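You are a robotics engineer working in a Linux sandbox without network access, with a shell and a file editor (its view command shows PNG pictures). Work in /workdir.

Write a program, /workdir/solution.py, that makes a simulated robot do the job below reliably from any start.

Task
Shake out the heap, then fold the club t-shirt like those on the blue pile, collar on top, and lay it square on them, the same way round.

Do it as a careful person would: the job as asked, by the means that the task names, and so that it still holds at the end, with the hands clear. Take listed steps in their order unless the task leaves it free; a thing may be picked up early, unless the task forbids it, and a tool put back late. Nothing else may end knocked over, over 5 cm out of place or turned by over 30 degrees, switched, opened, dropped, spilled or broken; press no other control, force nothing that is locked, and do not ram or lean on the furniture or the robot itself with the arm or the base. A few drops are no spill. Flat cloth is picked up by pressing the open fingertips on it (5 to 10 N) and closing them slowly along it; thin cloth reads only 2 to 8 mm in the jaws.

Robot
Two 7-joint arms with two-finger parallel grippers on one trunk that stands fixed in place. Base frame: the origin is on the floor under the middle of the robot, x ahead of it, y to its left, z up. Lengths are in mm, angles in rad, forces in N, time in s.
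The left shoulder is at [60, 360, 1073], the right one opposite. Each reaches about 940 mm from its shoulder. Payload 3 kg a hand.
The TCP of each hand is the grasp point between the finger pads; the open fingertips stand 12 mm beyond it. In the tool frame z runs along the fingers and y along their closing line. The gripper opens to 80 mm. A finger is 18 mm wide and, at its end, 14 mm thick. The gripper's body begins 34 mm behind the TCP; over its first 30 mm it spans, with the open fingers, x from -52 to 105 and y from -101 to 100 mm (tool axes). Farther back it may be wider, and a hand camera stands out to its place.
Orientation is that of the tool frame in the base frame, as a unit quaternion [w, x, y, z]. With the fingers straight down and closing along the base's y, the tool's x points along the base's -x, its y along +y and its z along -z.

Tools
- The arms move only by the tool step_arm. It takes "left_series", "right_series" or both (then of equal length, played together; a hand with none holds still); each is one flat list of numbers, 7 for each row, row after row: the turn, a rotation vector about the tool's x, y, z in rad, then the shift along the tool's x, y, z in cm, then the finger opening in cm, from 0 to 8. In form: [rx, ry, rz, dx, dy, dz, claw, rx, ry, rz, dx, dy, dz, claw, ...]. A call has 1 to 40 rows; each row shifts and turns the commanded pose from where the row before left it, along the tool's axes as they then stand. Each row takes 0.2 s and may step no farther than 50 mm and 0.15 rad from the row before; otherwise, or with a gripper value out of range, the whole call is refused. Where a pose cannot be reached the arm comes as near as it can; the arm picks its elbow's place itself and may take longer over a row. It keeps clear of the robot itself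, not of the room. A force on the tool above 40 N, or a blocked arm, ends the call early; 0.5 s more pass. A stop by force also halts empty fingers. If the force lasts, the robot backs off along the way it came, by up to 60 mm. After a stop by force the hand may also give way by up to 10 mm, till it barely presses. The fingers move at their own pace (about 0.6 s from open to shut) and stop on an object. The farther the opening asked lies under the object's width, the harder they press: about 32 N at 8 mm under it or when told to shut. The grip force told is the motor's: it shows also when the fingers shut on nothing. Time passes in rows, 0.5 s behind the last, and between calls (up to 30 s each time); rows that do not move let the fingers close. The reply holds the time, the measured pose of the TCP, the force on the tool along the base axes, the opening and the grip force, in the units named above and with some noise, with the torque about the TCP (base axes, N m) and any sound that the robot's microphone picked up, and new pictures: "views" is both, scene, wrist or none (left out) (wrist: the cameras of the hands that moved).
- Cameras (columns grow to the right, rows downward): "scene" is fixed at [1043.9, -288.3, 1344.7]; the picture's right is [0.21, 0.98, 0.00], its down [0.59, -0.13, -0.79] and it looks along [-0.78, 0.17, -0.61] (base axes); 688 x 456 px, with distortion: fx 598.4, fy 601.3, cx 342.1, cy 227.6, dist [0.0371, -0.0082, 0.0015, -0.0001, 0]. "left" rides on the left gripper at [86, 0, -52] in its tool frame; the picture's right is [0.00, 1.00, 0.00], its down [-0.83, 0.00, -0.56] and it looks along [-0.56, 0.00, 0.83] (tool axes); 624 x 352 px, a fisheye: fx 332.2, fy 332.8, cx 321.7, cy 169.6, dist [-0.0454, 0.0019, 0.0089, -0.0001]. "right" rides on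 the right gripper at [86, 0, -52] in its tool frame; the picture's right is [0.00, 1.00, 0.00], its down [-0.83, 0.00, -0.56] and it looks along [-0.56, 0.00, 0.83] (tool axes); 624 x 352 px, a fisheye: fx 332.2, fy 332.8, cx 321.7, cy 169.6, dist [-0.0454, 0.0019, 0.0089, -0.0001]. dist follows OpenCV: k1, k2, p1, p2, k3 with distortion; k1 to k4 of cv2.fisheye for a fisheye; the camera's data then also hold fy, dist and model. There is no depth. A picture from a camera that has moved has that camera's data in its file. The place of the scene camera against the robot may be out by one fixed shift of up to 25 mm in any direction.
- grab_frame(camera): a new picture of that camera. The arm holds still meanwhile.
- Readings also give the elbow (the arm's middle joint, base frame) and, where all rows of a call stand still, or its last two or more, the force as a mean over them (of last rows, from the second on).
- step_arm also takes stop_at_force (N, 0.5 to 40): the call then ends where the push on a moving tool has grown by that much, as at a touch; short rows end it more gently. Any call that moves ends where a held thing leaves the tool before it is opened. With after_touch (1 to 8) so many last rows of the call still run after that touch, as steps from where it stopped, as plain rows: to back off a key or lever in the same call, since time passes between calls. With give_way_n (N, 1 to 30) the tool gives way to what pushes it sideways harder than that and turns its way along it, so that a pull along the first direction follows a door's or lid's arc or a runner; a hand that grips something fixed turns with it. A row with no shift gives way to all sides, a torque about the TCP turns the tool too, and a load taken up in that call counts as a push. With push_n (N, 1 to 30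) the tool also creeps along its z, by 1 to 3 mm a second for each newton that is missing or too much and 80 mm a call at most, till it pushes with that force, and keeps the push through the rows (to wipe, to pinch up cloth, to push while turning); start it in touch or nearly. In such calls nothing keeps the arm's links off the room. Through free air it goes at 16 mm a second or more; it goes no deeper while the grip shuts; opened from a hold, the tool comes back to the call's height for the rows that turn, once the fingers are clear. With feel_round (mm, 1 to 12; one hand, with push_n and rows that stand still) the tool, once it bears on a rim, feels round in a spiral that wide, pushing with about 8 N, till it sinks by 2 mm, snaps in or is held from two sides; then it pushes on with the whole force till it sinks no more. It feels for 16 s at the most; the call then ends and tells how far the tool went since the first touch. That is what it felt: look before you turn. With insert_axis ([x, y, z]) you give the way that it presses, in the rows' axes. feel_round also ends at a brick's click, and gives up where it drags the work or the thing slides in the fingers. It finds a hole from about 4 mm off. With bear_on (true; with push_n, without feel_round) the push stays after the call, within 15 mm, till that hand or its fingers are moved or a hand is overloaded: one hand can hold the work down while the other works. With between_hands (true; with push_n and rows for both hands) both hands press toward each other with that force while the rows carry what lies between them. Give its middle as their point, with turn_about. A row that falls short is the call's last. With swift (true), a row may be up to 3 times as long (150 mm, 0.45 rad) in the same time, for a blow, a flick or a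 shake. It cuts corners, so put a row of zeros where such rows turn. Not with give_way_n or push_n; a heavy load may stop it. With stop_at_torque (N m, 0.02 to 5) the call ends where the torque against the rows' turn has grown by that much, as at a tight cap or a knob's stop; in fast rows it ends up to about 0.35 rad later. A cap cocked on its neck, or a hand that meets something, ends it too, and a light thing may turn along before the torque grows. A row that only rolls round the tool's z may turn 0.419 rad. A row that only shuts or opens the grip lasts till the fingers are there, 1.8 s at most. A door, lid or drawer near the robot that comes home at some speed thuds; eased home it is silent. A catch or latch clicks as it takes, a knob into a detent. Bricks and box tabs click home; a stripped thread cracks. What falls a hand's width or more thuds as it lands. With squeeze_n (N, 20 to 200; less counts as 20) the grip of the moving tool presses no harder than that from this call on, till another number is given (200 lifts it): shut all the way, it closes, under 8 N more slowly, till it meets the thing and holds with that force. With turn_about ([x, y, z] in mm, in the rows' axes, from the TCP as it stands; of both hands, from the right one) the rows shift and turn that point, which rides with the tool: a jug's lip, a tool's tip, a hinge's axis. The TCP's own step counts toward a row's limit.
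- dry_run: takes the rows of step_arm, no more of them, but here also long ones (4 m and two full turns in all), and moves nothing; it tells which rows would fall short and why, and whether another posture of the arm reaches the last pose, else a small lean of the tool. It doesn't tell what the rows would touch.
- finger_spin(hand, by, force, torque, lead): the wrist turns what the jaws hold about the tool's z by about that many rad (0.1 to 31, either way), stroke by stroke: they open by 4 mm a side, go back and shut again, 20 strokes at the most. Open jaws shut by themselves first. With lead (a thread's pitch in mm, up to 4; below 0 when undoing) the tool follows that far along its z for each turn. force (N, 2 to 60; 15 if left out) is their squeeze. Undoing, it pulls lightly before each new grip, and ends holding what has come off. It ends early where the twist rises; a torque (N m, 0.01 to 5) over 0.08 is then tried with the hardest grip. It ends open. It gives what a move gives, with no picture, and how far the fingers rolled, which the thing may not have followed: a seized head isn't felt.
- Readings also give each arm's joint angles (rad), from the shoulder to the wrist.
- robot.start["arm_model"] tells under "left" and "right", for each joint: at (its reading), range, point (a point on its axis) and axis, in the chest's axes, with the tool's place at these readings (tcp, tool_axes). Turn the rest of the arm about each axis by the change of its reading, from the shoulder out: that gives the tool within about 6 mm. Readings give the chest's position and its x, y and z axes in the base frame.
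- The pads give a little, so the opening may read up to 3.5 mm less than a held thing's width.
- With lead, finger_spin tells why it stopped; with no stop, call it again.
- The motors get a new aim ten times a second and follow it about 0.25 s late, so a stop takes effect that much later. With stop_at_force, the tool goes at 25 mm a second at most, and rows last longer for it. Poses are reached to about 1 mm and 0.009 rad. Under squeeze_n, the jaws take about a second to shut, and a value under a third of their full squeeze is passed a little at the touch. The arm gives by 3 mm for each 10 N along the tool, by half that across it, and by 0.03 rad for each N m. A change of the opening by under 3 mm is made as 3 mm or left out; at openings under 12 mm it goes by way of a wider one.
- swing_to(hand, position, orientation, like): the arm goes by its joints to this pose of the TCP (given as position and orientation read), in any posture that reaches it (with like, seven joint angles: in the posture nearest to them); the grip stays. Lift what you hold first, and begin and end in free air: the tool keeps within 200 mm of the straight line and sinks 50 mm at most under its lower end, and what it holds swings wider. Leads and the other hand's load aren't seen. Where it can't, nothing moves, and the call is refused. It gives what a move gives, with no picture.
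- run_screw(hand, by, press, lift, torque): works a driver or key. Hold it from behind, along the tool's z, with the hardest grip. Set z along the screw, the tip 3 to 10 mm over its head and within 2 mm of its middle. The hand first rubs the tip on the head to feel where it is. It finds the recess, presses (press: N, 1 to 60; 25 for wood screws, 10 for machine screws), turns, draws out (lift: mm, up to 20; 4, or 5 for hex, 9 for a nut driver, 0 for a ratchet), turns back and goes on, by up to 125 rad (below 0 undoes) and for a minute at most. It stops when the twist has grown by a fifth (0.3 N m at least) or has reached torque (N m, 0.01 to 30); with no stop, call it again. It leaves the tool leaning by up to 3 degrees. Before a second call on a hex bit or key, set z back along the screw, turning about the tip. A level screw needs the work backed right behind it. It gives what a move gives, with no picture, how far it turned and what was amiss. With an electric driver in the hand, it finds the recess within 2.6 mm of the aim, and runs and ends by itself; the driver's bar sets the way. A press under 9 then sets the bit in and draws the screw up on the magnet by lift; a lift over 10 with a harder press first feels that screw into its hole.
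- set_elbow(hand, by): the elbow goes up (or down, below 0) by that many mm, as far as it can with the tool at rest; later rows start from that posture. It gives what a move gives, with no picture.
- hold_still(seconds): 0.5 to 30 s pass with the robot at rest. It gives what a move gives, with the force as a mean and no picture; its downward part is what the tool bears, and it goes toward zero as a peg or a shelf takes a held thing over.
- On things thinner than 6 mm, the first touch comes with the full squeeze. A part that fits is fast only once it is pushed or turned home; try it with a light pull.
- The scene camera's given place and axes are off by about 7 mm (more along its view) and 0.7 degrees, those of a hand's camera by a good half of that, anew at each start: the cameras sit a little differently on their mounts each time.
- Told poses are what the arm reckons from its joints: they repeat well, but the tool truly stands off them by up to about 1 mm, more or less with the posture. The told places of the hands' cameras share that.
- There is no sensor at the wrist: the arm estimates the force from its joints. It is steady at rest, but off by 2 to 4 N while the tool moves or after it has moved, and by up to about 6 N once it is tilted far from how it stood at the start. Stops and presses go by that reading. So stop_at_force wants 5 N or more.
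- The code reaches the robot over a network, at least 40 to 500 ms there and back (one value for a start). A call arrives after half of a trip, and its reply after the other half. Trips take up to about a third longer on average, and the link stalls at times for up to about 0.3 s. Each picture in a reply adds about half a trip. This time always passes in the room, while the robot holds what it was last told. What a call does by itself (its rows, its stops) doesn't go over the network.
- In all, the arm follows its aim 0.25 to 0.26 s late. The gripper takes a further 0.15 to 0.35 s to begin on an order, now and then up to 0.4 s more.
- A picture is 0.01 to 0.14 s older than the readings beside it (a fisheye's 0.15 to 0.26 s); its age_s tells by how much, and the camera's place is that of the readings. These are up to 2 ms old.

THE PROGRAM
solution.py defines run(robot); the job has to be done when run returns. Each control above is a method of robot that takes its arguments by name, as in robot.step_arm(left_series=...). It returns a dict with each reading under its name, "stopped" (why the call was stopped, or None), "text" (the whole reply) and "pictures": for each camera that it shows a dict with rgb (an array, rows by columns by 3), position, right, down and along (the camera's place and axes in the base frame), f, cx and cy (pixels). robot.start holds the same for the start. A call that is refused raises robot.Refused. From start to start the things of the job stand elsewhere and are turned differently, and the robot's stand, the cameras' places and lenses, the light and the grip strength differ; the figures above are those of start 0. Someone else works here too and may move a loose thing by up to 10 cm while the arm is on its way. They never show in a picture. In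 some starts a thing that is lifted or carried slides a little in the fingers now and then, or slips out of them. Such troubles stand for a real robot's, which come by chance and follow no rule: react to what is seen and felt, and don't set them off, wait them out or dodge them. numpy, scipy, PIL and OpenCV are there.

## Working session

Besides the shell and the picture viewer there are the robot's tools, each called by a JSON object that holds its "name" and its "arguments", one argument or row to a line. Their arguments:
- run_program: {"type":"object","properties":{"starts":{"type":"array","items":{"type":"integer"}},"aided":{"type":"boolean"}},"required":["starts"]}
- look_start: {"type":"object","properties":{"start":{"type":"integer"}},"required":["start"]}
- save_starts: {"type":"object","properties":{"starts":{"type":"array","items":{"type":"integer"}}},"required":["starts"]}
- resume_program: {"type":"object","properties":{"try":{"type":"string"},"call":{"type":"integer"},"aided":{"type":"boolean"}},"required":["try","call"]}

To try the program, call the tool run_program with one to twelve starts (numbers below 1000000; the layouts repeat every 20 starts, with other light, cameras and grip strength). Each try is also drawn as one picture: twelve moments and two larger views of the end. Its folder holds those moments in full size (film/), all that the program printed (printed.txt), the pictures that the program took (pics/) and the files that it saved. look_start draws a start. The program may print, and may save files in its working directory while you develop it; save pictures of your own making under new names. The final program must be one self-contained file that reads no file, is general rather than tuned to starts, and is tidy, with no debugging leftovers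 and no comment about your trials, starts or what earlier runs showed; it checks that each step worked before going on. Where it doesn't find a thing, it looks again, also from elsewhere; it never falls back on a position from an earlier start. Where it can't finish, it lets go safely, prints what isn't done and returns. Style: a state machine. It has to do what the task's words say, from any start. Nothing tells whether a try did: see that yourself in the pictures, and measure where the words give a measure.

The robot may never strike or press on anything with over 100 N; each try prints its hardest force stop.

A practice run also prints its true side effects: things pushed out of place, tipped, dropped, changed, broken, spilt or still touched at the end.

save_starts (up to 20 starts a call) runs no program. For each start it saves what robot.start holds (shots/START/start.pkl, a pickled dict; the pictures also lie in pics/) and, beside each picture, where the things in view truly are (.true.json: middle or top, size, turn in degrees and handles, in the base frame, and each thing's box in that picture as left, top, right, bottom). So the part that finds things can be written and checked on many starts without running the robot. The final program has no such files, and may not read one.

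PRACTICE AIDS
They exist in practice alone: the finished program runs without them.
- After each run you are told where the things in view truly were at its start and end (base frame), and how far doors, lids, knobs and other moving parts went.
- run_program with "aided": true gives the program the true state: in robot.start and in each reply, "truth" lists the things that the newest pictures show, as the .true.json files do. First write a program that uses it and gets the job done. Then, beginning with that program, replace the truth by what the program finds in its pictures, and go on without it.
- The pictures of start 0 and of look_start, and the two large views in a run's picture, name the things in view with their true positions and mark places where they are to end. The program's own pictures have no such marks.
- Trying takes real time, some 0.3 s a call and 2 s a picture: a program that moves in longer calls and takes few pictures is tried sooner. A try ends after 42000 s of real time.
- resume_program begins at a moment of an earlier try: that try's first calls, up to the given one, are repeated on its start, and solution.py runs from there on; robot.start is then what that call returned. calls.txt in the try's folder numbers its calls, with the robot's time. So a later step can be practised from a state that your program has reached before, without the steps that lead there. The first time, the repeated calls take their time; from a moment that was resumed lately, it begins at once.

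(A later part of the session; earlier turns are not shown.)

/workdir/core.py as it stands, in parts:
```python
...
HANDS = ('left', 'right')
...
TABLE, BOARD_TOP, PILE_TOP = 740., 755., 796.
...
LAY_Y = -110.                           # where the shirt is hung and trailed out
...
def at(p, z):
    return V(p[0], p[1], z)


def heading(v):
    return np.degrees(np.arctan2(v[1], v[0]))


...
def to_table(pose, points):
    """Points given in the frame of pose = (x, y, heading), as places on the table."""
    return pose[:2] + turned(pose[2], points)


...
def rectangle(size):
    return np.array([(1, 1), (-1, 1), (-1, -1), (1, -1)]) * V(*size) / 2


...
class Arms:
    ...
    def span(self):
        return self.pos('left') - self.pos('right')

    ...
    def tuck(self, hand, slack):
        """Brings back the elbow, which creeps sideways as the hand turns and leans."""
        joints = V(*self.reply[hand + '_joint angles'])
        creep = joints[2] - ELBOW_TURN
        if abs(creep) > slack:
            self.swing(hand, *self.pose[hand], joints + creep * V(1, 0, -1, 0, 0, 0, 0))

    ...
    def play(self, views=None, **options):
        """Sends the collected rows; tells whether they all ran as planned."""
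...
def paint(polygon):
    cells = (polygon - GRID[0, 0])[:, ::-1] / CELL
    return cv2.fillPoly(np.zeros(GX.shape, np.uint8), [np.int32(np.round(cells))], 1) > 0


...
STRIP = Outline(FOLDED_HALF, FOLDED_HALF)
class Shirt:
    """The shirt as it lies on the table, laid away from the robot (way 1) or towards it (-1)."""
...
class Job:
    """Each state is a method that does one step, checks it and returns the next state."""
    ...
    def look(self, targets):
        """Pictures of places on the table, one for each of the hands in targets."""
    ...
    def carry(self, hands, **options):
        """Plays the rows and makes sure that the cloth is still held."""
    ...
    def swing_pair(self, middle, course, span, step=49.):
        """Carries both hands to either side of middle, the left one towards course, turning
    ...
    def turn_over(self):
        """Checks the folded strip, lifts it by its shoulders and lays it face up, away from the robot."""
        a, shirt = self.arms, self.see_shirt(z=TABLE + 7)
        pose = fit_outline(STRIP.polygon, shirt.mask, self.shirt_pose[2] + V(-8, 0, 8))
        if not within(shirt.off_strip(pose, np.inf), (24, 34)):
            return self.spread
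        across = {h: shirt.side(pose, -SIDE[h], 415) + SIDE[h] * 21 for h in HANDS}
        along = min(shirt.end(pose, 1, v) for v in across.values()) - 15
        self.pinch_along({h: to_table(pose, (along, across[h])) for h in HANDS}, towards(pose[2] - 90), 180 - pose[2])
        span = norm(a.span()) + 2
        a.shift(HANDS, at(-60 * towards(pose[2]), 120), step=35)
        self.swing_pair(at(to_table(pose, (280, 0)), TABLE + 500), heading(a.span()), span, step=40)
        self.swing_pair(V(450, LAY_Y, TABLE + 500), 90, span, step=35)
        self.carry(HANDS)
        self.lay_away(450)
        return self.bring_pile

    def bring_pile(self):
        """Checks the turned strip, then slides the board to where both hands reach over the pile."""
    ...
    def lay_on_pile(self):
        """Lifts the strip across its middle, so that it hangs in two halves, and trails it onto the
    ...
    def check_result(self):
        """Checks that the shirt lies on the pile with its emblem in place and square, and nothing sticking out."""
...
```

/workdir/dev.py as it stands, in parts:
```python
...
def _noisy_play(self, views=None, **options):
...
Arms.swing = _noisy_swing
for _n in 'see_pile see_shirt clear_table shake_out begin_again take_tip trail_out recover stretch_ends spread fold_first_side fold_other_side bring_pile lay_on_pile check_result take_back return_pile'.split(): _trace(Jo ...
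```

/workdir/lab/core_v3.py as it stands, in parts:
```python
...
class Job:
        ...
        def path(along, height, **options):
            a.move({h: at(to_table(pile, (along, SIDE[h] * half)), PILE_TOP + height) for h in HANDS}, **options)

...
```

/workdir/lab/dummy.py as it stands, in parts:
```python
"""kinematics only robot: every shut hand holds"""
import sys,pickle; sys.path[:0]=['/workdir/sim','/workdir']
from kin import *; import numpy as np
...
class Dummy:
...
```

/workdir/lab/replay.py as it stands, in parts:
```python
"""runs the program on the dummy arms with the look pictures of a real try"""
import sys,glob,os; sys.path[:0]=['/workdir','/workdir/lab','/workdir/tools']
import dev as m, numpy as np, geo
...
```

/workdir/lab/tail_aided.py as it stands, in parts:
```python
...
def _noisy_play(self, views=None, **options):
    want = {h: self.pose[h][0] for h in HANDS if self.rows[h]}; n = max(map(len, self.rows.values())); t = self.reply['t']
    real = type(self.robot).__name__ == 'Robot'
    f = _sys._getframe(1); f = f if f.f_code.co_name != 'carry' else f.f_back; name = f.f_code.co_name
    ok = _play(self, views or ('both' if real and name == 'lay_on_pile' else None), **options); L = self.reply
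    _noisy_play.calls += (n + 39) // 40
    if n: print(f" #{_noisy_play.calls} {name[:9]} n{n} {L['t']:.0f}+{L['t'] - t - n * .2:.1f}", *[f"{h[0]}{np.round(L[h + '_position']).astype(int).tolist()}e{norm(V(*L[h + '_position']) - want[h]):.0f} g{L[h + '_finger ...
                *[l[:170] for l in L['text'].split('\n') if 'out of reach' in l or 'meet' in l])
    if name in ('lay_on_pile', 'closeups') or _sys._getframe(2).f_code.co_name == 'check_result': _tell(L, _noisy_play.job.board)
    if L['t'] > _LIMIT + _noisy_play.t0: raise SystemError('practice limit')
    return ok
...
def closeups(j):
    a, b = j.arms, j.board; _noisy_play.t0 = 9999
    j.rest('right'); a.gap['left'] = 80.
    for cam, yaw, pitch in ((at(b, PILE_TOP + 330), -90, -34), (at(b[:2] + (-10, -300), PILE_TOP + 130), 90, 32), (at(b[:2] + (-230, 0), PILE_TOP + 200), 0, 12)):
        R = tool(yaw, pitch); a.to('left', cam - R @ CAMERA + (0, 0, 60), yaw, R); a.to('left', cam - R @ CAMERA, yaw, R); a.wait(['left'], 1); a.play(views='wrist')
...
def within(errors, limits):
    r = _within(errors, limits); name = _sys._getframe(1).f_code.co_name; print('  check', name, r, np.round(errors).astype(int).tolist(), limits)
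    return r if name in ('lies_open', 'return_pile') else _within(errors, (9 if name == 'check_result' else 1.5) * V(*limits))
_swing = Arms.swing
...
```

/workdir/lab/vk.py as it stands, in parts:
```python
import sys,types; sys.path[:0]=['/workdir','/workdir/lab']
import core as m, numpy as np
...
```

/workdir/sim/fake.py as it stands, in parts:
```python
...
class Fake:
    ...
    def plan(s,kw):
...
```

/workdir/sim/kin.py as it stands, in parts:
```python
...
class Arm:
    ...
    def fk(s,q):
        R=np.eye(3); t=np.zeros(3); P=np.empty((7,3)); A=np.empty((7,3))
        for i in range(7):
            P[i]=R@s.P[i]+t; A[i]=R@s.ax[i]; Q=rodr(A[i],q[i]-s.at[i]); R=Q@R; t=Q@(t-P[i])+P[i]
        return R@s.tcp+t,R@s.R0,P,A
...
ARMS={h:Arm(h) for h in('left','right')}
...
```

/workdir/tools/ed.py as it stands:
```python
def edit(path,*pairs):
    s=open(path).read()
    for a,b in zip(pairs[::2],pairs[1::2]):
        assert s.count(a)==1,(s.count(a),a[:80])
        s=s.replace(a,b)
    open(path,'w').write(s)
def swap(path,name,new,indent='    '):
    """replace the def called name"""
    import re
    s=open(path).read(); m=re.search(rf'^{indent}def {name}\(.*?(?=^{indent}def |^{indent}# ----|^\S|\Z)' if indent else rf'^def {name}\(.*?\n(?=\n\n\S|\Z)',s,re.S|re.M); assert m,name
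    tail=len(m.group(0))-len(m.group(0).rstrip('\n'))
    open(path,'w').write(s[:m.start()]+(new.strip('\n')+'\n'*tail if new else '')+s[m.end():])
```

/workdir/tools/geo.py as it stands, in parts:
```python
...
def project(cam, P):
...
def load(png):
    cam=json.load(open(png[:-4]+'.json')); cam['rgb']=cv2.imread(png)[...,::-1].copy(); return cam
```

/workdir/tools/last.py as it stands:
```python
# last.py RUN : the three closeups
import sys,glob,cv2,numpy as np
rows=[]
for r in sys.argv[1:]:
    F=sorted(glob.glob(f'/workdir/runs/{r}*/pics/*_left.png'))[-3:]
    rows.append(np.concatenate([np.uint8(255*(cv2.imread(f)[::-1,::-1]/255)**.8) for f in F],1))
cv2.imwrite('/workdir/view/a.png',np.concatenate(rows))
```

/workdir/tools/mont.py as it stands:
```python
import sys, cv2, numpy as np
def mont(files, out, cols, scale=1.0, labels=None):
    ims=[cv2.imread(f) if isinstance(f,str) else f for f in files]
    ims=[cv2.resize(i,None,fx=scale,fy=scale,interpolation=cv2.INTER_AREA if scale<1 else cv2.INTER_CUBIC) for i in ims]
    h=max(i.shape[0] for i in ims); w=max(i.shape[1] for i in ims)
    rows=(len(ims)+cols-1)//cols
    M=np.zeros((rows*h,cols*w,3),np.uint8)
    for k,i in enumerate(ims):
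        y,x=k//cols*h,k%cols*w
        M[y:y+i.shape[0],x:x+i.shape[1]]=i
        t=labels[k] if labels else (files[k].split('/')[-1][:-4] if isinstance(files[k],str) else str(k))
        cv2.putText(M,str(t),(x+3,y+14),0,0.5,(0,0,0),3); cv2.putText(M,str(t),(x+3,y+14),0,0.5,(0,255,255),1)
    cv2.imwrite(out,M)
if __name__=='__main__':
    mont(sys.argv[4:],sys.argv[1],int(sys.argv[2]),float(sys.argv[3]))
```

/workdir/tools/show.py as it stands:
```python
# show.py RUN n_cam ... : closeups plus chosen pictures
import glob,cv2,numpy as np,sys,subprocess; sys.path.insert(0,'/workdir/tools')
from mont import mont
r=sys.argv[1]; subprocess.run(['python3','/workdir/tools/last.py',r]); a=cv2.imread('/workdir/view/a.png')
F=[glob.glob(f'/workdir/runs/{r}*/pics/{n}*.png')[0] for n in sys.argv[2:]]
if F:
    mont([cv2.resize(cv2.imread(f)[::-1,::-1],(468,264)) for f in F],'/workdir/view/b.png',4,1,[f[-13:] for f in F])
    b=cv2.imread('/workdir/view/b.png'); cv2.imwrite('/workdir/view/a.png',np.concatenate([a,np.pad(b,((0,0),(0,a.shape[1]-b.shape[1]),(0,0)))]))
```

```bash
cd /workdir
cat > lab/fk2.py <<'E'
import sys,types; sys.path[:0]=['/workdir','/workdir/lab','/workdir/sim']
import core as m, numpy as np, kin
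from dummy import Dummy
V=m.V
def fake(pose,up):
    mask=m.paint(m.to_table(pose,m.STRIP.polygon))&m.ON_TABLE; y=m.paint(m.to_table(pose,m.rectangle((30,100))+m.EMBLEM))&up
    return m.Shirt(mask,types.SimpleNamespace(yellow=y))
class D(Dummy):
    def step_arm(s,**kw):
        P=s.plan(kw)
        if 'right' in P and s.show:
            out=[]
            for k in range(0,len(P['right']),3):
                (p,R),g,q=P['right'][k][:3]; e=kin.ARMS['right'].fk(q)[2][3]; out.append(f'{p.astype(int).tolist()}e{e[[0,1]].astype(int).tolist()}q{q[2]:.1f}'.replace(' ',''))
            print(*out)
        return Dummy.step_arm(s,**kw)
r=D(); r.show=False; j=m.Job(r); a=j.arms; j.board=V(600,400,0); j.shirt_pose=V(558,-390,90)
def see(**k): j.look({'left':(630,30),'right':(630,-230)}); j.shirt=fake(V(558,-390,90),False); r.log.clear(); r.show=True; return j.shirt
j.see_shirt=see; j.turn_over(); a.play(); print(*r.log)
E
python3 lab/fk2.py; grep -h "lay_on_pi\|pinch n18" runs/023_start104/printed.txt | tail -5 | cut -c1-140
```

```text
[536,-222,1197]e[110,-343]q0.1 [526,-199,1152]e[101,-341]q0.1 [517,-176,1108]e[99,-339]q0.1 [507,-154,1063]e[103,-335]q0.2 [497,-131,1018]e[114,-328]q0.2 [488,-108,974]e[131,-318]q0.2 [478,-85,929]e[153,-304]q0.2 [469,-63,884]e[178,-286]q0.2 [469,18,840]e[205,-235]q0.0 [469,67,766]e[184,-135]q-0.4 [469,67,754]e[187,-129]q-0.4
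[469,52,806]e[178,-163]q-0.4 [468,7,896]e[154,-243]q-0.4 [468,-28,999]e[110,-325]q-0.3 [468,-63,1102]e[68,-389]q-0.3 [468,-98,1205]e[25,-433]q-0.2 [457,-127,1239]e[13,-470]q-0.3 [445,-151,1239]e[20,-497]q-0.4 [440,-173,1239]e[27,-515]q-0.5 [442,-193,1239]e[48,-520]q-0.6 [450,-200,1239]e[70,-505]q-0.7
[416,-200,1236]e[52,-523]q-0.6 [350,-200,1183]e[10,-558]q-0.5 [382,-200,1065]e[26,-533]q-0.6 [478,-200,990]e[105,-430]q-0.9 [575,-200,915]e[173,-239]q-1.0 [672,-200,840]e[264,-200]q-0.7 [739,-200,787]e[307,-203]q-0.5
[769,-200,764]e[324,-207]q-0.4 [794,-200,815]e[320,-212]q-0.5
[n32 cl28@23 LOW744] [n28 cl22@21 Y-619] [n21 cl22@20 Y-649 LOW762] [n5 cl21@3 LOW762]
 #65 lay_on_pi n13 277+0.6 l[636,-83,1238]e2 g3.8 q0.4,-0.2,1.4 r[469,-90,1239]e2 g4.5 q-0.2,-0.6,0.9 
 #66 lay_on_pi n15 280+0.6 l[681,383,1259]e2 g3.8 q-0.0,0.0,1.6 r[665,215,1261]e3 g4.3 q-0.4,0.3,0.7 
 #67 lay_on_pi n14 284+0.6 l[462,401,1028]e1 g3.8 q0.0,0.0,0.9 r[447,234,1031]e3 g4.1 q-0.2,0.4,0.7 
 #68 lay_on_pi n16 288+0.6 l[743,377,833]e1 g3.8 q0.0,-0.0,0.8 r[727,213,835]e5 g4.1 q-0.2,0.5,0.2 
== lay_on_pile -> check_result t288 r4025
```

```bash
cd /workdir; python3 - <<'E'
import sys; sys.path.insert(0,'tools')
from ed import *
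edit('core.py',
"""        self.swing_pair(V(450, LAY_Y, TABLE + 500), 90, span, step=35)
        self.carry(HANDS)
""","""        self.swing_pair(V(520, -85, TABLE + 500), 90, span, step=35)
        self.carry(HANDS)
        a.tuck('right', 0.3)
""")
E
python3 lab/fk2.py; python3 lab/vk.py | grep -v '^left\|^right'; grep -h "^ #.*put_down\|^ #.*hang" runs/023_start104/printed.txt | cut -c1-140 | head -12
```

```text
[536,-222,1197]e[110,-343]q0.1 [526,-199,1152]e[101,-341]q0.1 [517,-176,1108]e[99,-339]q0.1 [507,-154,1063]e[103,-335]q0.2 [497,-131,1018]e[114,-328]q0.2 [488,-108,974]e[131,-318]q0.2 [478,-85,929]e[153,-304]q0.2 [469,-63,884]e[178,-286]q0.2 [469,18,840]e[205,-235]q0.0 [469,67,766]e[184,-135]q-0.4 [469,67,754]e[187,-129]q-0.4
[469,52,806]e[178,-163]q-0.4 [468,7,896]e[154,-243]q-0.4 [468,-28,999]e[110,-325]q-0.3 [468,-63,1102]e[68,-389]q-0.3 [468,-98,1205]e[25,-433]q-0.2 [466,-124,1239]e[17,-465]q-0.3 [467,-144,1239]e[31,-482]q-0.4 [475,-161,1239]e[46,-489]q-0.6 [495,-174,1239]e[75,-475]q-0.7 [520,-175,1239]e[103,-431]q-0.8
[477,-175,1237]e[26,-359]q0.1 [350,-175,1230]e[-84,-392]q0.1 [350,-175,1090]e[-82,-393]q0.2 [450,-175,1015]e[42,-353]q0.1 [550,-175,940]e[168,-324]q0.1 [650,-175,865]e[271,-304]q0.1 [735,-175,801]e[332,-294]q0.0 [782,-175,764]e[352,-280]q-0.0
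[782,-175,764]e[352,-280]q-0.0 [807,-175,815]e[346,-284]q-0.0
[n32 cl28@23 LOW744] [n28 cl22@19 Y-589] [n22 cl22@21 LOW762] [n5 cl22@0 LOW762]
bring_pile [n32 cl28@23 LOW744] [n28 cl22@19 Y-589] [n22 cl22@21 LOW762] [n5 cl22@0 LOW762] {'left': np.float64(-90.0), 'right': np.float64(90.0)} [ 0.3  0.8 -0.   1.5  0.1  0.4 -1.4] [ 0.5  1.  -0.1  1.2  0.2  0.5 -1.2]
(648, 240, -9) lay_on_pile [n20 cl23@18 LOW761] [n12 cl22@10] [n10 cl22@3] [n16 cl22@12] [n5 cl24@2] q [ 0.5  0.6  0.3  1.7  0.4  0.9 -1. ] [ 0.1  0.2 -0.   2.2 -0.   1.1 -1.7] lean 34.0
(605, 230, 0) lay_on_pile [n20 cl23@18 LOW761] [n12 cl22@10] [n10 cl22@4] [n16 cl21@3] [n5 cl25@0] q [ 0.5  0.5  0.3  1.8  0.4  0.9 -1.1] [ 0.1  0.1  0.   2.4  0.1  1.  -1.6] lean 28.0
(640, 260, -16) lay_on_pile [n20 cl23@18 LOW761] [n12 cl22@10] [n10 cl22@4] [n16 cl22@7] [n5 cl24@2] q [ 0.6  0.7  0.3  1.6  0.4  0.8 -0.8] [ 0.   0.2 -0.   2.2 -0.1  1.1 -1.8] lean 30.0
(566, 230, 0) lay_on_pile [n20 cl23@18 LOW761] [n12 cl22@10] [n10 cl22@9] [n16 cl22@2] [n5 cl25@0] q [ 0.6  0.5  0.3  1.9  0.5  0.9 -1.1] [ 0.1 -0.  -0.   2.5  0.1  1.  -1.6] lean 28.0
(660, 240, 5) lay_on_pile [n20 cl23@18 LOW761] [n12 cl22@10] [n12 cl22@3] [n17 cl23@13] [n5 cl22@3] q [ 0.5  0.7  0.2  1.4  0.3  1.1 -1.1] [ 0.   0.2  0.   2.2  0.1  1.1 -1.5] lean 56.0
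(599, 287, 0) lay_on_pile [n20 cl23@18 LOW761] [n12 cl22@10] [n11 cl23@4] [n16 cl22@9] [n5 cl24@2] q [ 0.6  0.6  0.3  1.6  0.4  0.9 -1.1] [-0.   0.   0.   2.4 -0.   1.  -1.6] lean 40.0
 #22 hang n11 96+1.3 l[481,110,1130]e1 g4.0 q0.4,0.1,1.2 r[481,-330,1130]e1 g4.5 q0.3,0.1,1.2 
 #23 hang n16 100+0.4 l[481,156,1129]e10 g4.0 q0.4,0.1,1.2 r[482,-375,1130]e10 g4.5 q0.2,0.1,1.2 in row 15 (left hand): the force on the too
 #25 put_down n19 107+0.7 l[777,149,766]e3 g4.0 q0.1,-0.5,0.3 r[774,-369,764]e1 g4.3 q0.1,-0.3,0.2 
 #28 hang n15 125+1.4 l[479,86,1276]e1 g3.1 q0.5,0.1,1.6 r[479,-198,1277]e2 g3.8 q0.1,0.0,1.6 
 #29 hang n14 127+-0.3 l[479,113,1275]e21 g3.1 q0.5,0.1,1.6 r[479,-224,1276]e20 g3.8 q0.1,0.0,1.6 in row 10 (left hand): the force on the to
 #31 put_down n23 136+0.7 l[826,107,766]e3 g3.1 q0.2,-0.5,0.5 r[778,-218,764]e2 g3.8 q-0.1,0.0,0.3 
 #35 hang n10 152+1.3 l[680,56,1196]e2 g3.1 q0.4,-0.2,1.6 r[681,-274,1195]e1 g4.5 q0.0,-0.0,1.5 
 #36 hang n11 154+-0.2 l[680,73,1197]e17 g3.1 q0.4,-0.2,1.6 r[681,-290,1195]e20 g4.5 q0.0,-0.0,1.5 in row 7 (left hand): the force on the to
 #38 put_down n24 163+1.4 l[472,66,762]e3 g2.9 q0.4,-0.1,0.7 r[471,-284,764]e1 g4.3 q0.1,0.0,0.7 
 #41 hang n9 177+0.9 l[680,77,1195]e1 g3.2 q0.5,-0.2,1.6 r[679,-299,1194]e2 g3.4 q-0.2,0.0,1.4 
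 #42 hang n4 178+0.6 l[680,90,1195]e1 g3.2 q0.5,-0.2,1.6 r[680,-311,1194]e2 g3.4 q-0.2,0.0,1.4 
 #44 put_down n24 187+0.8 l[472,88,762]e3 g3.2 q0.6,-0.3,0.8 r[470,-310,763]e1 g3.4 q-0.1,0.1,0.7 
```

```bash
cd /workdir; python3 - <<'E'
import sys; sys.path[:0]=['tools','.']
from geo import *; from mont import mont
ims=[];names=[]
for f in ('runs/023_start104/pics/000_scene.png','runs/023_start104/pics/000_right.png','runs/023_start104/pics/103_right.png'):
    c=load(f); im=np.ascontiguousarray(c['rgb'][...,::-1])
    for x in (0,100,200,300,400):
        P=np.array([[x,-570,z] for z in range(600,1500,25)],float); uv=project(c,P)
        for u,v in uv:
            if 0<u<700 and 0<v<470: cv2.circle(im,(int(u),int(v)),1,[(0,0,255),(0,255,255),(0,255,0),(255,255,0),(255,0,255)][x//100],-1)
    ims.append(cv2.resize(im,(624,400))); names.append(f[-13:])
mont(ims,'view/a.png',3,1,names)
E
```

```text
(no output)
```

View /workdir/view/a.png

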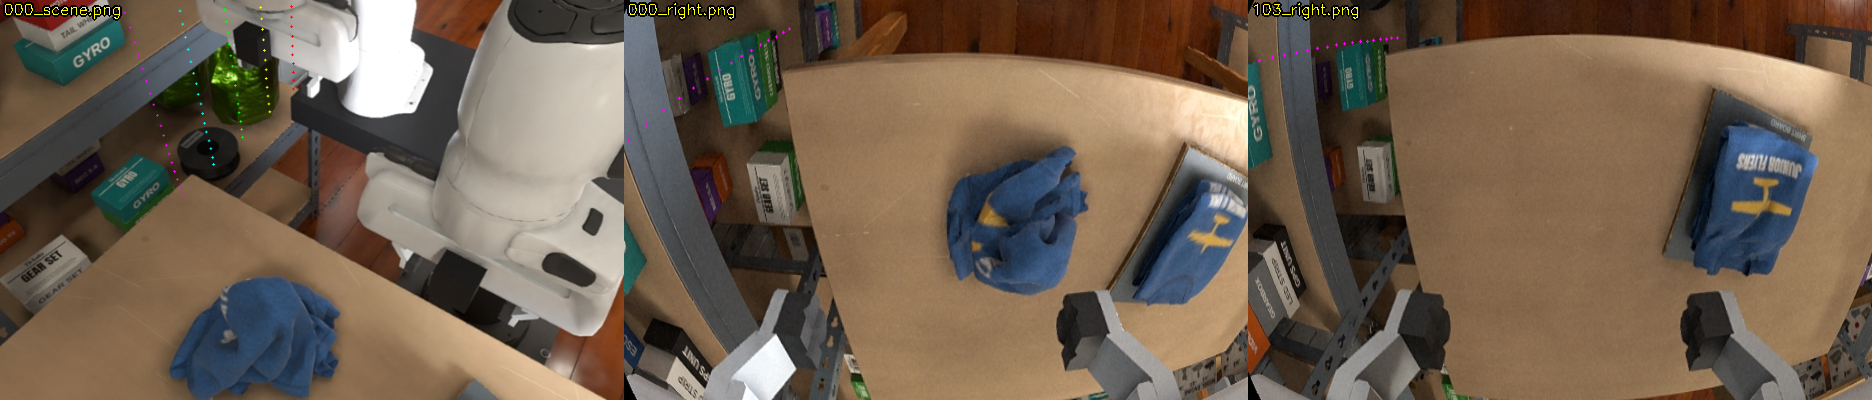

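```bash
cd /workdir; python3 - <<'E'
import sys; sys.path.insert(0,'tools')
from ed import *
edit('core.py',
"""        self.swing_pair(at(to_table(pose, (280, 0)), TABLE + 500), heading(a.span()), span, step=40)
        self.swing_pair(V(520, -85, TABLE + 500), 90, span, step=35)
        self.carry(HANDS)
        a.tuck('right', 0.3)
""","""        for middle, course in ((to_table(pose, (320, 0)), heading(a.span())), ((520, -85), 90)):
            self.swing_pair(at(middle, TABLE + 500), course, span, step=38)
            self.carry(HANDS)
            a.tuck('right', 0.35)
""")
E
python3 lab/fk2.py; python3 lab/vk.py | grep -v '^left\|^right' | head -3
cat > tools/exp.py <<'E'


def run(robot):
    j = Job(robot); a = j.arms; _noisy_play.t0 = 999; _noisy_play.job = j
    j.home, j.board = V(599, 204, 1), V(599, 287, 0)
    j.shirt_pose = V(566, -399, 90)
    s = j.turn_over()
    if s == j.bring_pile: s = j.bring_pile()
    if s == j.lay_on_pile:
        j.lay_on_pile()
        j.check_result()
        closeups(j)
E
cp lab/tail_aided.py tools/tail_aided.py; python3 - <<'E'
import sys; sys.path.insert(0,'/workdir/tools')
from ed import *
edit('/workdir/tools/tail_aided.py',"real and name == 'lay_on_pile' else None","real and name in ('lay_on_pile', 'turn_over', 'put_down') else None",
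"if name in ('lay_on_pile', 'closeups') or","if name in ('lay_on_pile', 'closeups', 'turn_over', 'put_down', 'look') or",
"fold_other_side bring_pile","fold_other_side turn_over bring_pile","(9 if name == 'check_result' else 1.5)","(9 if name == 'check_result' else 3)")
edit('/workdir/tools/tail.py',"fold_other_side bring_pile","fold_other_side turn_over bring_pile")
E
cat core.py tools/tail_aided.py tools/exp.py > dev.py; cp dev.py solution.py; python3 -c "import dev"
```

```text
[536,-222,1197]e[110,-343]q0.1 [526,-199,1152]e[101,-341]q0.1 [517,-176,1108]e[99,-339]q0.1 [507,-154,1063]e[103,-335]q0.2 [497,-131,1018]e[114,-328]q0.2 [488,-108,974]e[131,-318]q0.2 [478,-85,929]e[153,-304]q0.2 [469,-63,884]e[178,-286]q0.2 [469,18,840]e[205,-235]q0.0 [469,67,766]e[184,-135]q-0.4 [469,67,754]e[187,-129]q-0.4
[469,52,806]e[178,-163]q-0.4 [468,7,896]e[154,-243]q-0.4 [468,-16,999]e[113,-318]q-0.3 [468,-39,1102]e[77,-373]q-0.3 [468,-62,1205]e[45,-410]q-0.2
[467,-79,1240]e[-2,-391]q0.1 [465,-108,1240]e[5,-415]q-0.1 [475,-141,1240]e[21,-429]q-0.3 [495,-164,1240]e[47,-422]q-0.4 [520,-175,1240]e[81,-390]q-0.5
[477,-175,1237]e[22,-348]q0.2 [350,-175,1230]e[-91,-375]q0.2 [350,-175,1090]e[-90,-377]q0.2 [450,-175,1015]e[38,-345]q0.2 [550,-175,940]e[169,-327]q0.2 [650,-175,865]e[274,-313]q0.1 [735,-175,801]e[334,-303]q0.1 [782,-175,764]e[354,-288]q0.0
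[782,-175,764]e[354,-288]q0.0 [807,-175,815]e[348,-291]q0.0
[n32 cl28@23 LOW744] [n14 cl35@11 Y-535] [n13 cl22@6 Y-531] [n22 cl22@21 LOW762] [n5 cl22@0 LOW762]
bring_pile [n32 cl28@23 LOW744] [n14 cl35@11 Y-535] [n13 cl22@6 Y-531] [n22 cl22@21 LOW762] [n5 cl22@0 LOW762] {'left': np.float64(-90.0), 'right': np.float64(90.0)} [ 0.2  0.8  0.   1.5  0.   0.4 -1.3] [ 0.5  1.  -0.1  1.2  0.2  0.5 -1.2]
(648, 240, -9) lay_on_pile [n20 cl23@18 LOW761] [n12 cl22@10] [n10 cl22@3] [n16 cl22@12] [n5 cl24@2] q [ 0.5  0.6  0.3  1.7  0.4  0.9 -1. ] [ 0.1  0.2 -0.   2.2 -0.   1.1 -1.7] lean 34.0
(605, 230, 0) lay_on_pile [n20 cl23@18 LOW761] [n12 cl22@10] [n10 cl22@4] [n16 cl21@3] [n5 cl25@0] q [ 0.5  0.5  0.3  1.8  0.4  0.9 -1.1] [ 0.1  0.1  0.   2.4  0.1  1.  -1.6] lean 28.0
```

{"name": "resume_program", "arguments": {
  "try": "021_start42",
  "call": 54,
  "aided": true
}}

```text
start 42: the program ran to its end; ended at 328 s after 20 calls; force stops 0; side effects: shirt board was pushed out of place; picture: runs/024_start42/film.png
truly, at the start (base frame, mm): club t-shirt middle [621.0, -220.0, 775.0], its own corners (two of the hem, then the upper outer ends) [[702.0, -225.0, 742.0], [626.0, -243.0, 741.0], [604.0, -122.0, 741.0], [682.0, -293.0, 743.0]], the middle of its top edge [530.0, -167.0, 741.0], 17% lying open; parts box middle [458.0, -678.0, 1120.0], turned 178.0 degrees; parts box middle [462.0, -685.0, 1060.0], turned -174.0 degrees; parts box middle [452.0, -683.0, 1012.0], turned -177.0 degrees; parts box middle [461.0, -677.0, 972.0], turned -177.0 degrees; folded club t-shirt middle [602.0, 203.0, 786.0], turned -88.0 degrees; parts box middle [685.0, -681.0, 1050.0], turned -178.0 degrees; parts box middle [697.0, -682.0, 1110.0], turned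 -178.0 degrees; parts box middle [689.0, -678.0, 1002.0], turned -179.0 degrees; folded club t-shirt middle [599.0, 207.0, 765.0], turned -90.0 degrees; parts box middle [682.0, -683.0, 967.0], turned -180.0 degrees; shirt board middle [599.0, 204.0, 747.0], turned -89.0 degrees
truly, at the end (base frame, mm): club t-shirt middle [599.0, 310.0, 802.0], its own corners (two of the hem, then the upper outer ends) [[641.0, 417.0, 757.0], [684.0, 240.0, 804.0], [668.0, 281.0, 801.0], [660.0, 412.0, 760.0]], the middle of its top edge [729.0, 289.0, 779.0], 35% lying open; folded club t-shirt middle [601.0, 291.0, 786.0], turned -89.0 degrees; folded club t-shirt middle [598.0, 295.0, 765.0], turned -91.0 degrees; shirt board middle [598.0, 292.0, 747.0], turned -90.0 degrees; parts box middle [458.0, -678.0, 1120.0], turned 178.0 degrees; parts box middle [462.0, -685.0, 1060.0], turned -174.0 degrees; parts box middle [452.0, -683.0, 1012.0], turned -177.0 degrees; parts box middle [461.0, -677.0, 972.0], turned -177.0 degrees; parts box middle [685.0, -681.0, 1050.0], turned -178.0 degrees; parts box middle [697.0, -682.0, 1110.0], turned -178.0 degrees; parts box middle [689.0, -678.0, 1002.0], turned -179.0 degrees; parts box middle [682.0, -683.0, 967.0], turned -180.0 degrees
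, 0] (24, 24, 20)
 #10 look n7 284+0.8 l[508,287,1212]e1 g79.8 q-0.0,0.0,1.6 r[510,-190,1213]e0 g80.0 q0.2,0.1,1.6 
   T  hand -91,0,415 hem -171,-345,-104 -179,-418,-103 slv 138,-394,-55 137,-270,-49 nape 240,-371,-54 mid 33,-374,-52 box -204,-470,-89 220,-484,-46 223,-275,-39 -204,-289,-91 top -19.0
  swing left [-0.12 -0.22  0.24  1.9   0.07  1.64  0.11]
  board [599. 291.  -0.] []
== bring_pile -> lay_on_pile t286 r3880
 #12 pinch n19 295+5.8 l[590,-15,776]e2 g3.5 q0.4,-0.2,0.4 r[595,-180,775]e2 g6.4 q0.2,0.0,0.4 
 #13 lay_on_pi n12 298+0.6 l[750,-13,1106]e3 g3.5 q0.5,-0.2,1.0 r[753,-181,1106]e2 g6.4 q0.2,-0.0,1.4 
   T  hand 153,-303,310 hem 135,-304,98 162,-446,87 slv 165,-397,119 142,-298,100 nape 193,-391,57 mid 164,-378,188 box 115,-468,111 204,-514,98 234,-267,90 102,-271,113 top 315.0
 #14 lay_on_pi n12 302+1.4 l[729,372,1106]e3 g3.5 q0.4,-0.1,1.3 r[730,206,1106]e2 g4.3 q0.2,-0.2,0.6 
   T  hand 131,80,309 hem 100,114,105 146,-45,92 slv 145,-9,124 109,114,104 nape 162,-8,61 mid 142,14,192 box 134,-100,299 203,-115,106 204,118,90 79,140,122 top 318.0
 #15 put_down n16 306+1.0 l[503,374,824]e2 g3.5 q0.4,-0.2,0.8 r[505,207,824]e3 g4.1 q0.5,0.1,0.8 
   T  hand -95,82,27 hem 43,125,-39 85,-52,9 slv 70,-10,5 62,119,-35 nape 132,-1,-16 mid -1,17,7 box -107,-93,3 117,-110,-3 112,155,-12 -107,111,17 top 35.0
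== lay_on_pile -> check_result t306 r4275
 #16 look n21 312+1.4 l[508,290,1212]e2 g79.5 q0.7,0.2,1.6 r[510,-190,1212]e1 g79.5 q0.1,0.1,1.6 
   T  hand -91,-2,415 hem 42,126,-39 86,-51,8 slv 69,-10,5 61,121,-36 nape 130,-2,-17 mid 0,19,6 box -114,-91,11 116,-111,-4 115,153,-20 -108,114,5 top 29.0
  swing left [-0.28 -0.22  0.37  1.9   0.1   1.64  0.07]
  check check_result False [5, 32, 15, 5, -4] (22, 22, 24, 25, 14)
== check_result -> return_pile t314 r4347
 #18 closeups n20 318+0.7 l[599,249,1035]e0 g79.5 q0.5,-0.6,1.3 r[400,-370,1120]e0 g79.5 q-0.1,-0.1,1.3 
   T  hand 1,-43,238 hem 43,125,-39 86,-52,8 slv 70,-11,5 62,120,-36 nape 131,-3,-17 mid 1,18,6 box -114,-91,11 116,-112,-4 116,152,-20 -107,114,5 top 29.0
 #19 closeups n25 324+1.2 l[590,92,928]e1 g79.5 q-1.0,0.2,1.2 
   T  hand -8,-200,131 hem 43,125,-39 86,-52,8 slv 70,-11,5 62,120,-36 nape 131,-3,-17 mid 1,18,6 box -114,-91,11 116,-112,-4 116,152,-20 -107,114,5 top 29.0
 #20 closeups n15 328+0.7 l[464,291,963]e1 g79.5 q-1.2,-1.1,0.9 
   T  hand -134,-1,166 hem 43,125,-39 86,-52,8 slv 70,-11,5 62,120,-36 nape 131,-3,-17 mid 1,18,6 box -114,-91,11 116,-112,-4 116,152,-20 -107,114,5 top 29.0
```

```bash
cd /workdir; head -24 runs/024_start42/printed.txt | cut -c1-200; ls runs/024_start42/pics | grep png | tr '\n' ' '; python3 tools/show.py 024_start42; cp view/a.png view/c.png; python3 - <<'E'
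import cv2,sys,glob; sys.path.insert(0,'tools')
from mont import mont
F=sorted(glob.glob('runs/024_start42/pics/*_scene.png'))
mont([cv2.imread(f) for f in F],'view/b.png',3,1,[f[-13:] for f in F])
E
python3 tools/tops.py runs/024_start42 s=1.6 c=3
```

```text
 #1 look n7 248+0.9 l[540,31,1212]e1 g79.8 q0.5,0.0,1.7 r[539,-230,1212]e1 g79.5 q0.1,0.1,1.6 
   T  hand -59,-256,416 hem 56,-674,-43 -51,-668,-49 slv -6,-279,-48 74,-302,-30 nape -31,-208,-54 mid -29,-420,-49 box -131,-674,-44 72,-676,-45 74,-224,-52 -150,-223,-44 top -21.0
  own [[655,-387,753],[548,-381,747],[593,8,748],[673,-15,766],[568,79,742]] 0.56
  check turn_over True [16, 16] (24, 34)
 #2 pinch n32 258+3.1 l[650,48,773]e1 g3.5 q0.5,-0.6,0.7 r[475,48,778]e4 g3.2 q-0.4,-0.8,0.1 
 #3 turn_over n14 261+0.7 l[653,-78,1240]e0 g3.5 q0.7,-0.4,1.4 r[475,-81,1241]e1 g3.2 q-0.3,-0.7,0.9 
   T  hand 54,-365,443 hem 24,-416,4 -7,-390,25 slv -53,-434,386 65,-418,350 nape -19,-336,429 mid -23,-377,258 box 70,-425,344 76,-354,434 -133,-340,441 -145,-367,425 top 450.0
  swing right [ 0.57 -0.46  0.09  2.28 -0.44  0.85  0.87]
 #5 turn_over n12 266+0.9 l[520,4,1240]e1 g3.5 q0.5,0.2,1.4 r[519,-173,1240]e1 g3.2 q-0.6,-0.0,1.4 
   T  hand -78,-283,443 hem -49,-379,8 -34,-421,12 slv -22,-400,355 -43,-272,351 nape -113,-362,433 mid -75,-383,255 box -56,-490,8 -38,-265,344 -85,-260,431 -132,-438,430 top 452.0
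  swing right [ 0.23 -0.23  0.1   1.9   0.14  1.43 -1.27]
 #7 put_down n22 274+0.7 l[782,4,766]e2 g3.5 q0.2,-0.3,0.4 r[782,-173,765]e1 g3.2 q0.0,0.1,0.2 
   T  hand 184,-288,-30 hem -169,-356,-106 -177,-427,-105 slv 139,-401,-55 134,-275,-50 nape 163,-373,-23 mid 29,-380,-52 box -202,-480,-91 189,-487,-51 191,-270,-46 -209,-302,-94 top -7.0
== turn_over -> bring_pile t274 r3769
 #8 look n21 280+2.3 l[539,31,1212]e1 g79.8 q0.2,0.1,1.7 r[540,-230,1212]e1 g80.0 q-0.1,0.0,1.6 
   T  hand -60,-256,415 hem -171,-345,-104 -179,-418,-103 slv 138,-394,-55 137,-270,-49 nape 240,-371,-54 mid 33,-374,-52 box -204,-470,-89 220,-484,-46 223,-275,-39 -204,-289,-91 top -19.0
  swing right [ 0.1  -0.08  0.13  1.76  0.06  1.64  0.23]
  own [[428,-58,692],[420,-131,693],[737,-107,741],[736,17,747],[839,-84,742]] 0.51
  check bring_pile True [8, 7, 0] (24, 24, 20)
 #10 look n7 284+0.8 l[508,287,1212]e1 g79.8 q-0.0,0.0,1.6 r[510,-190,1213]e0 g80.0 q0.2,0.1,1.6 
   T  hand -91,0,415 hem -171,-345,-104 -179,-418,-103 slv 138,-394,-55 137,-270,-49 nape 240,-371,-54 mid 33,-374,-52 box -204,-470,-89 220,-484,-46 223,-275,-39 -204,-289,-91 top -19.0
  swing left [-0.12 -0.22  0.24  1.9   0.07  1.64  0.11]
  board [599. 291.  -0.] []
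== bring_pile -> lay_on_pile t286 r3880
080_left.png 080_right.png 081_left.png 081_right.png 084_left.png 084_right.png 084_scene.png 086_left.png 086_right.png 086_scene.png 088_left.png 088_right.png 088_scene.png 089_left.png 089_right.png 091_left.png 091_right.png 095_left.png 095_right.png 095_scene.png 096_left.png 096_right.png 096_scene.png 097_left.png 097_right.png 097_scene.png 098_left.png 098_right.png 100_left.png 100_right.png 101_left.png 103_left.png 
```

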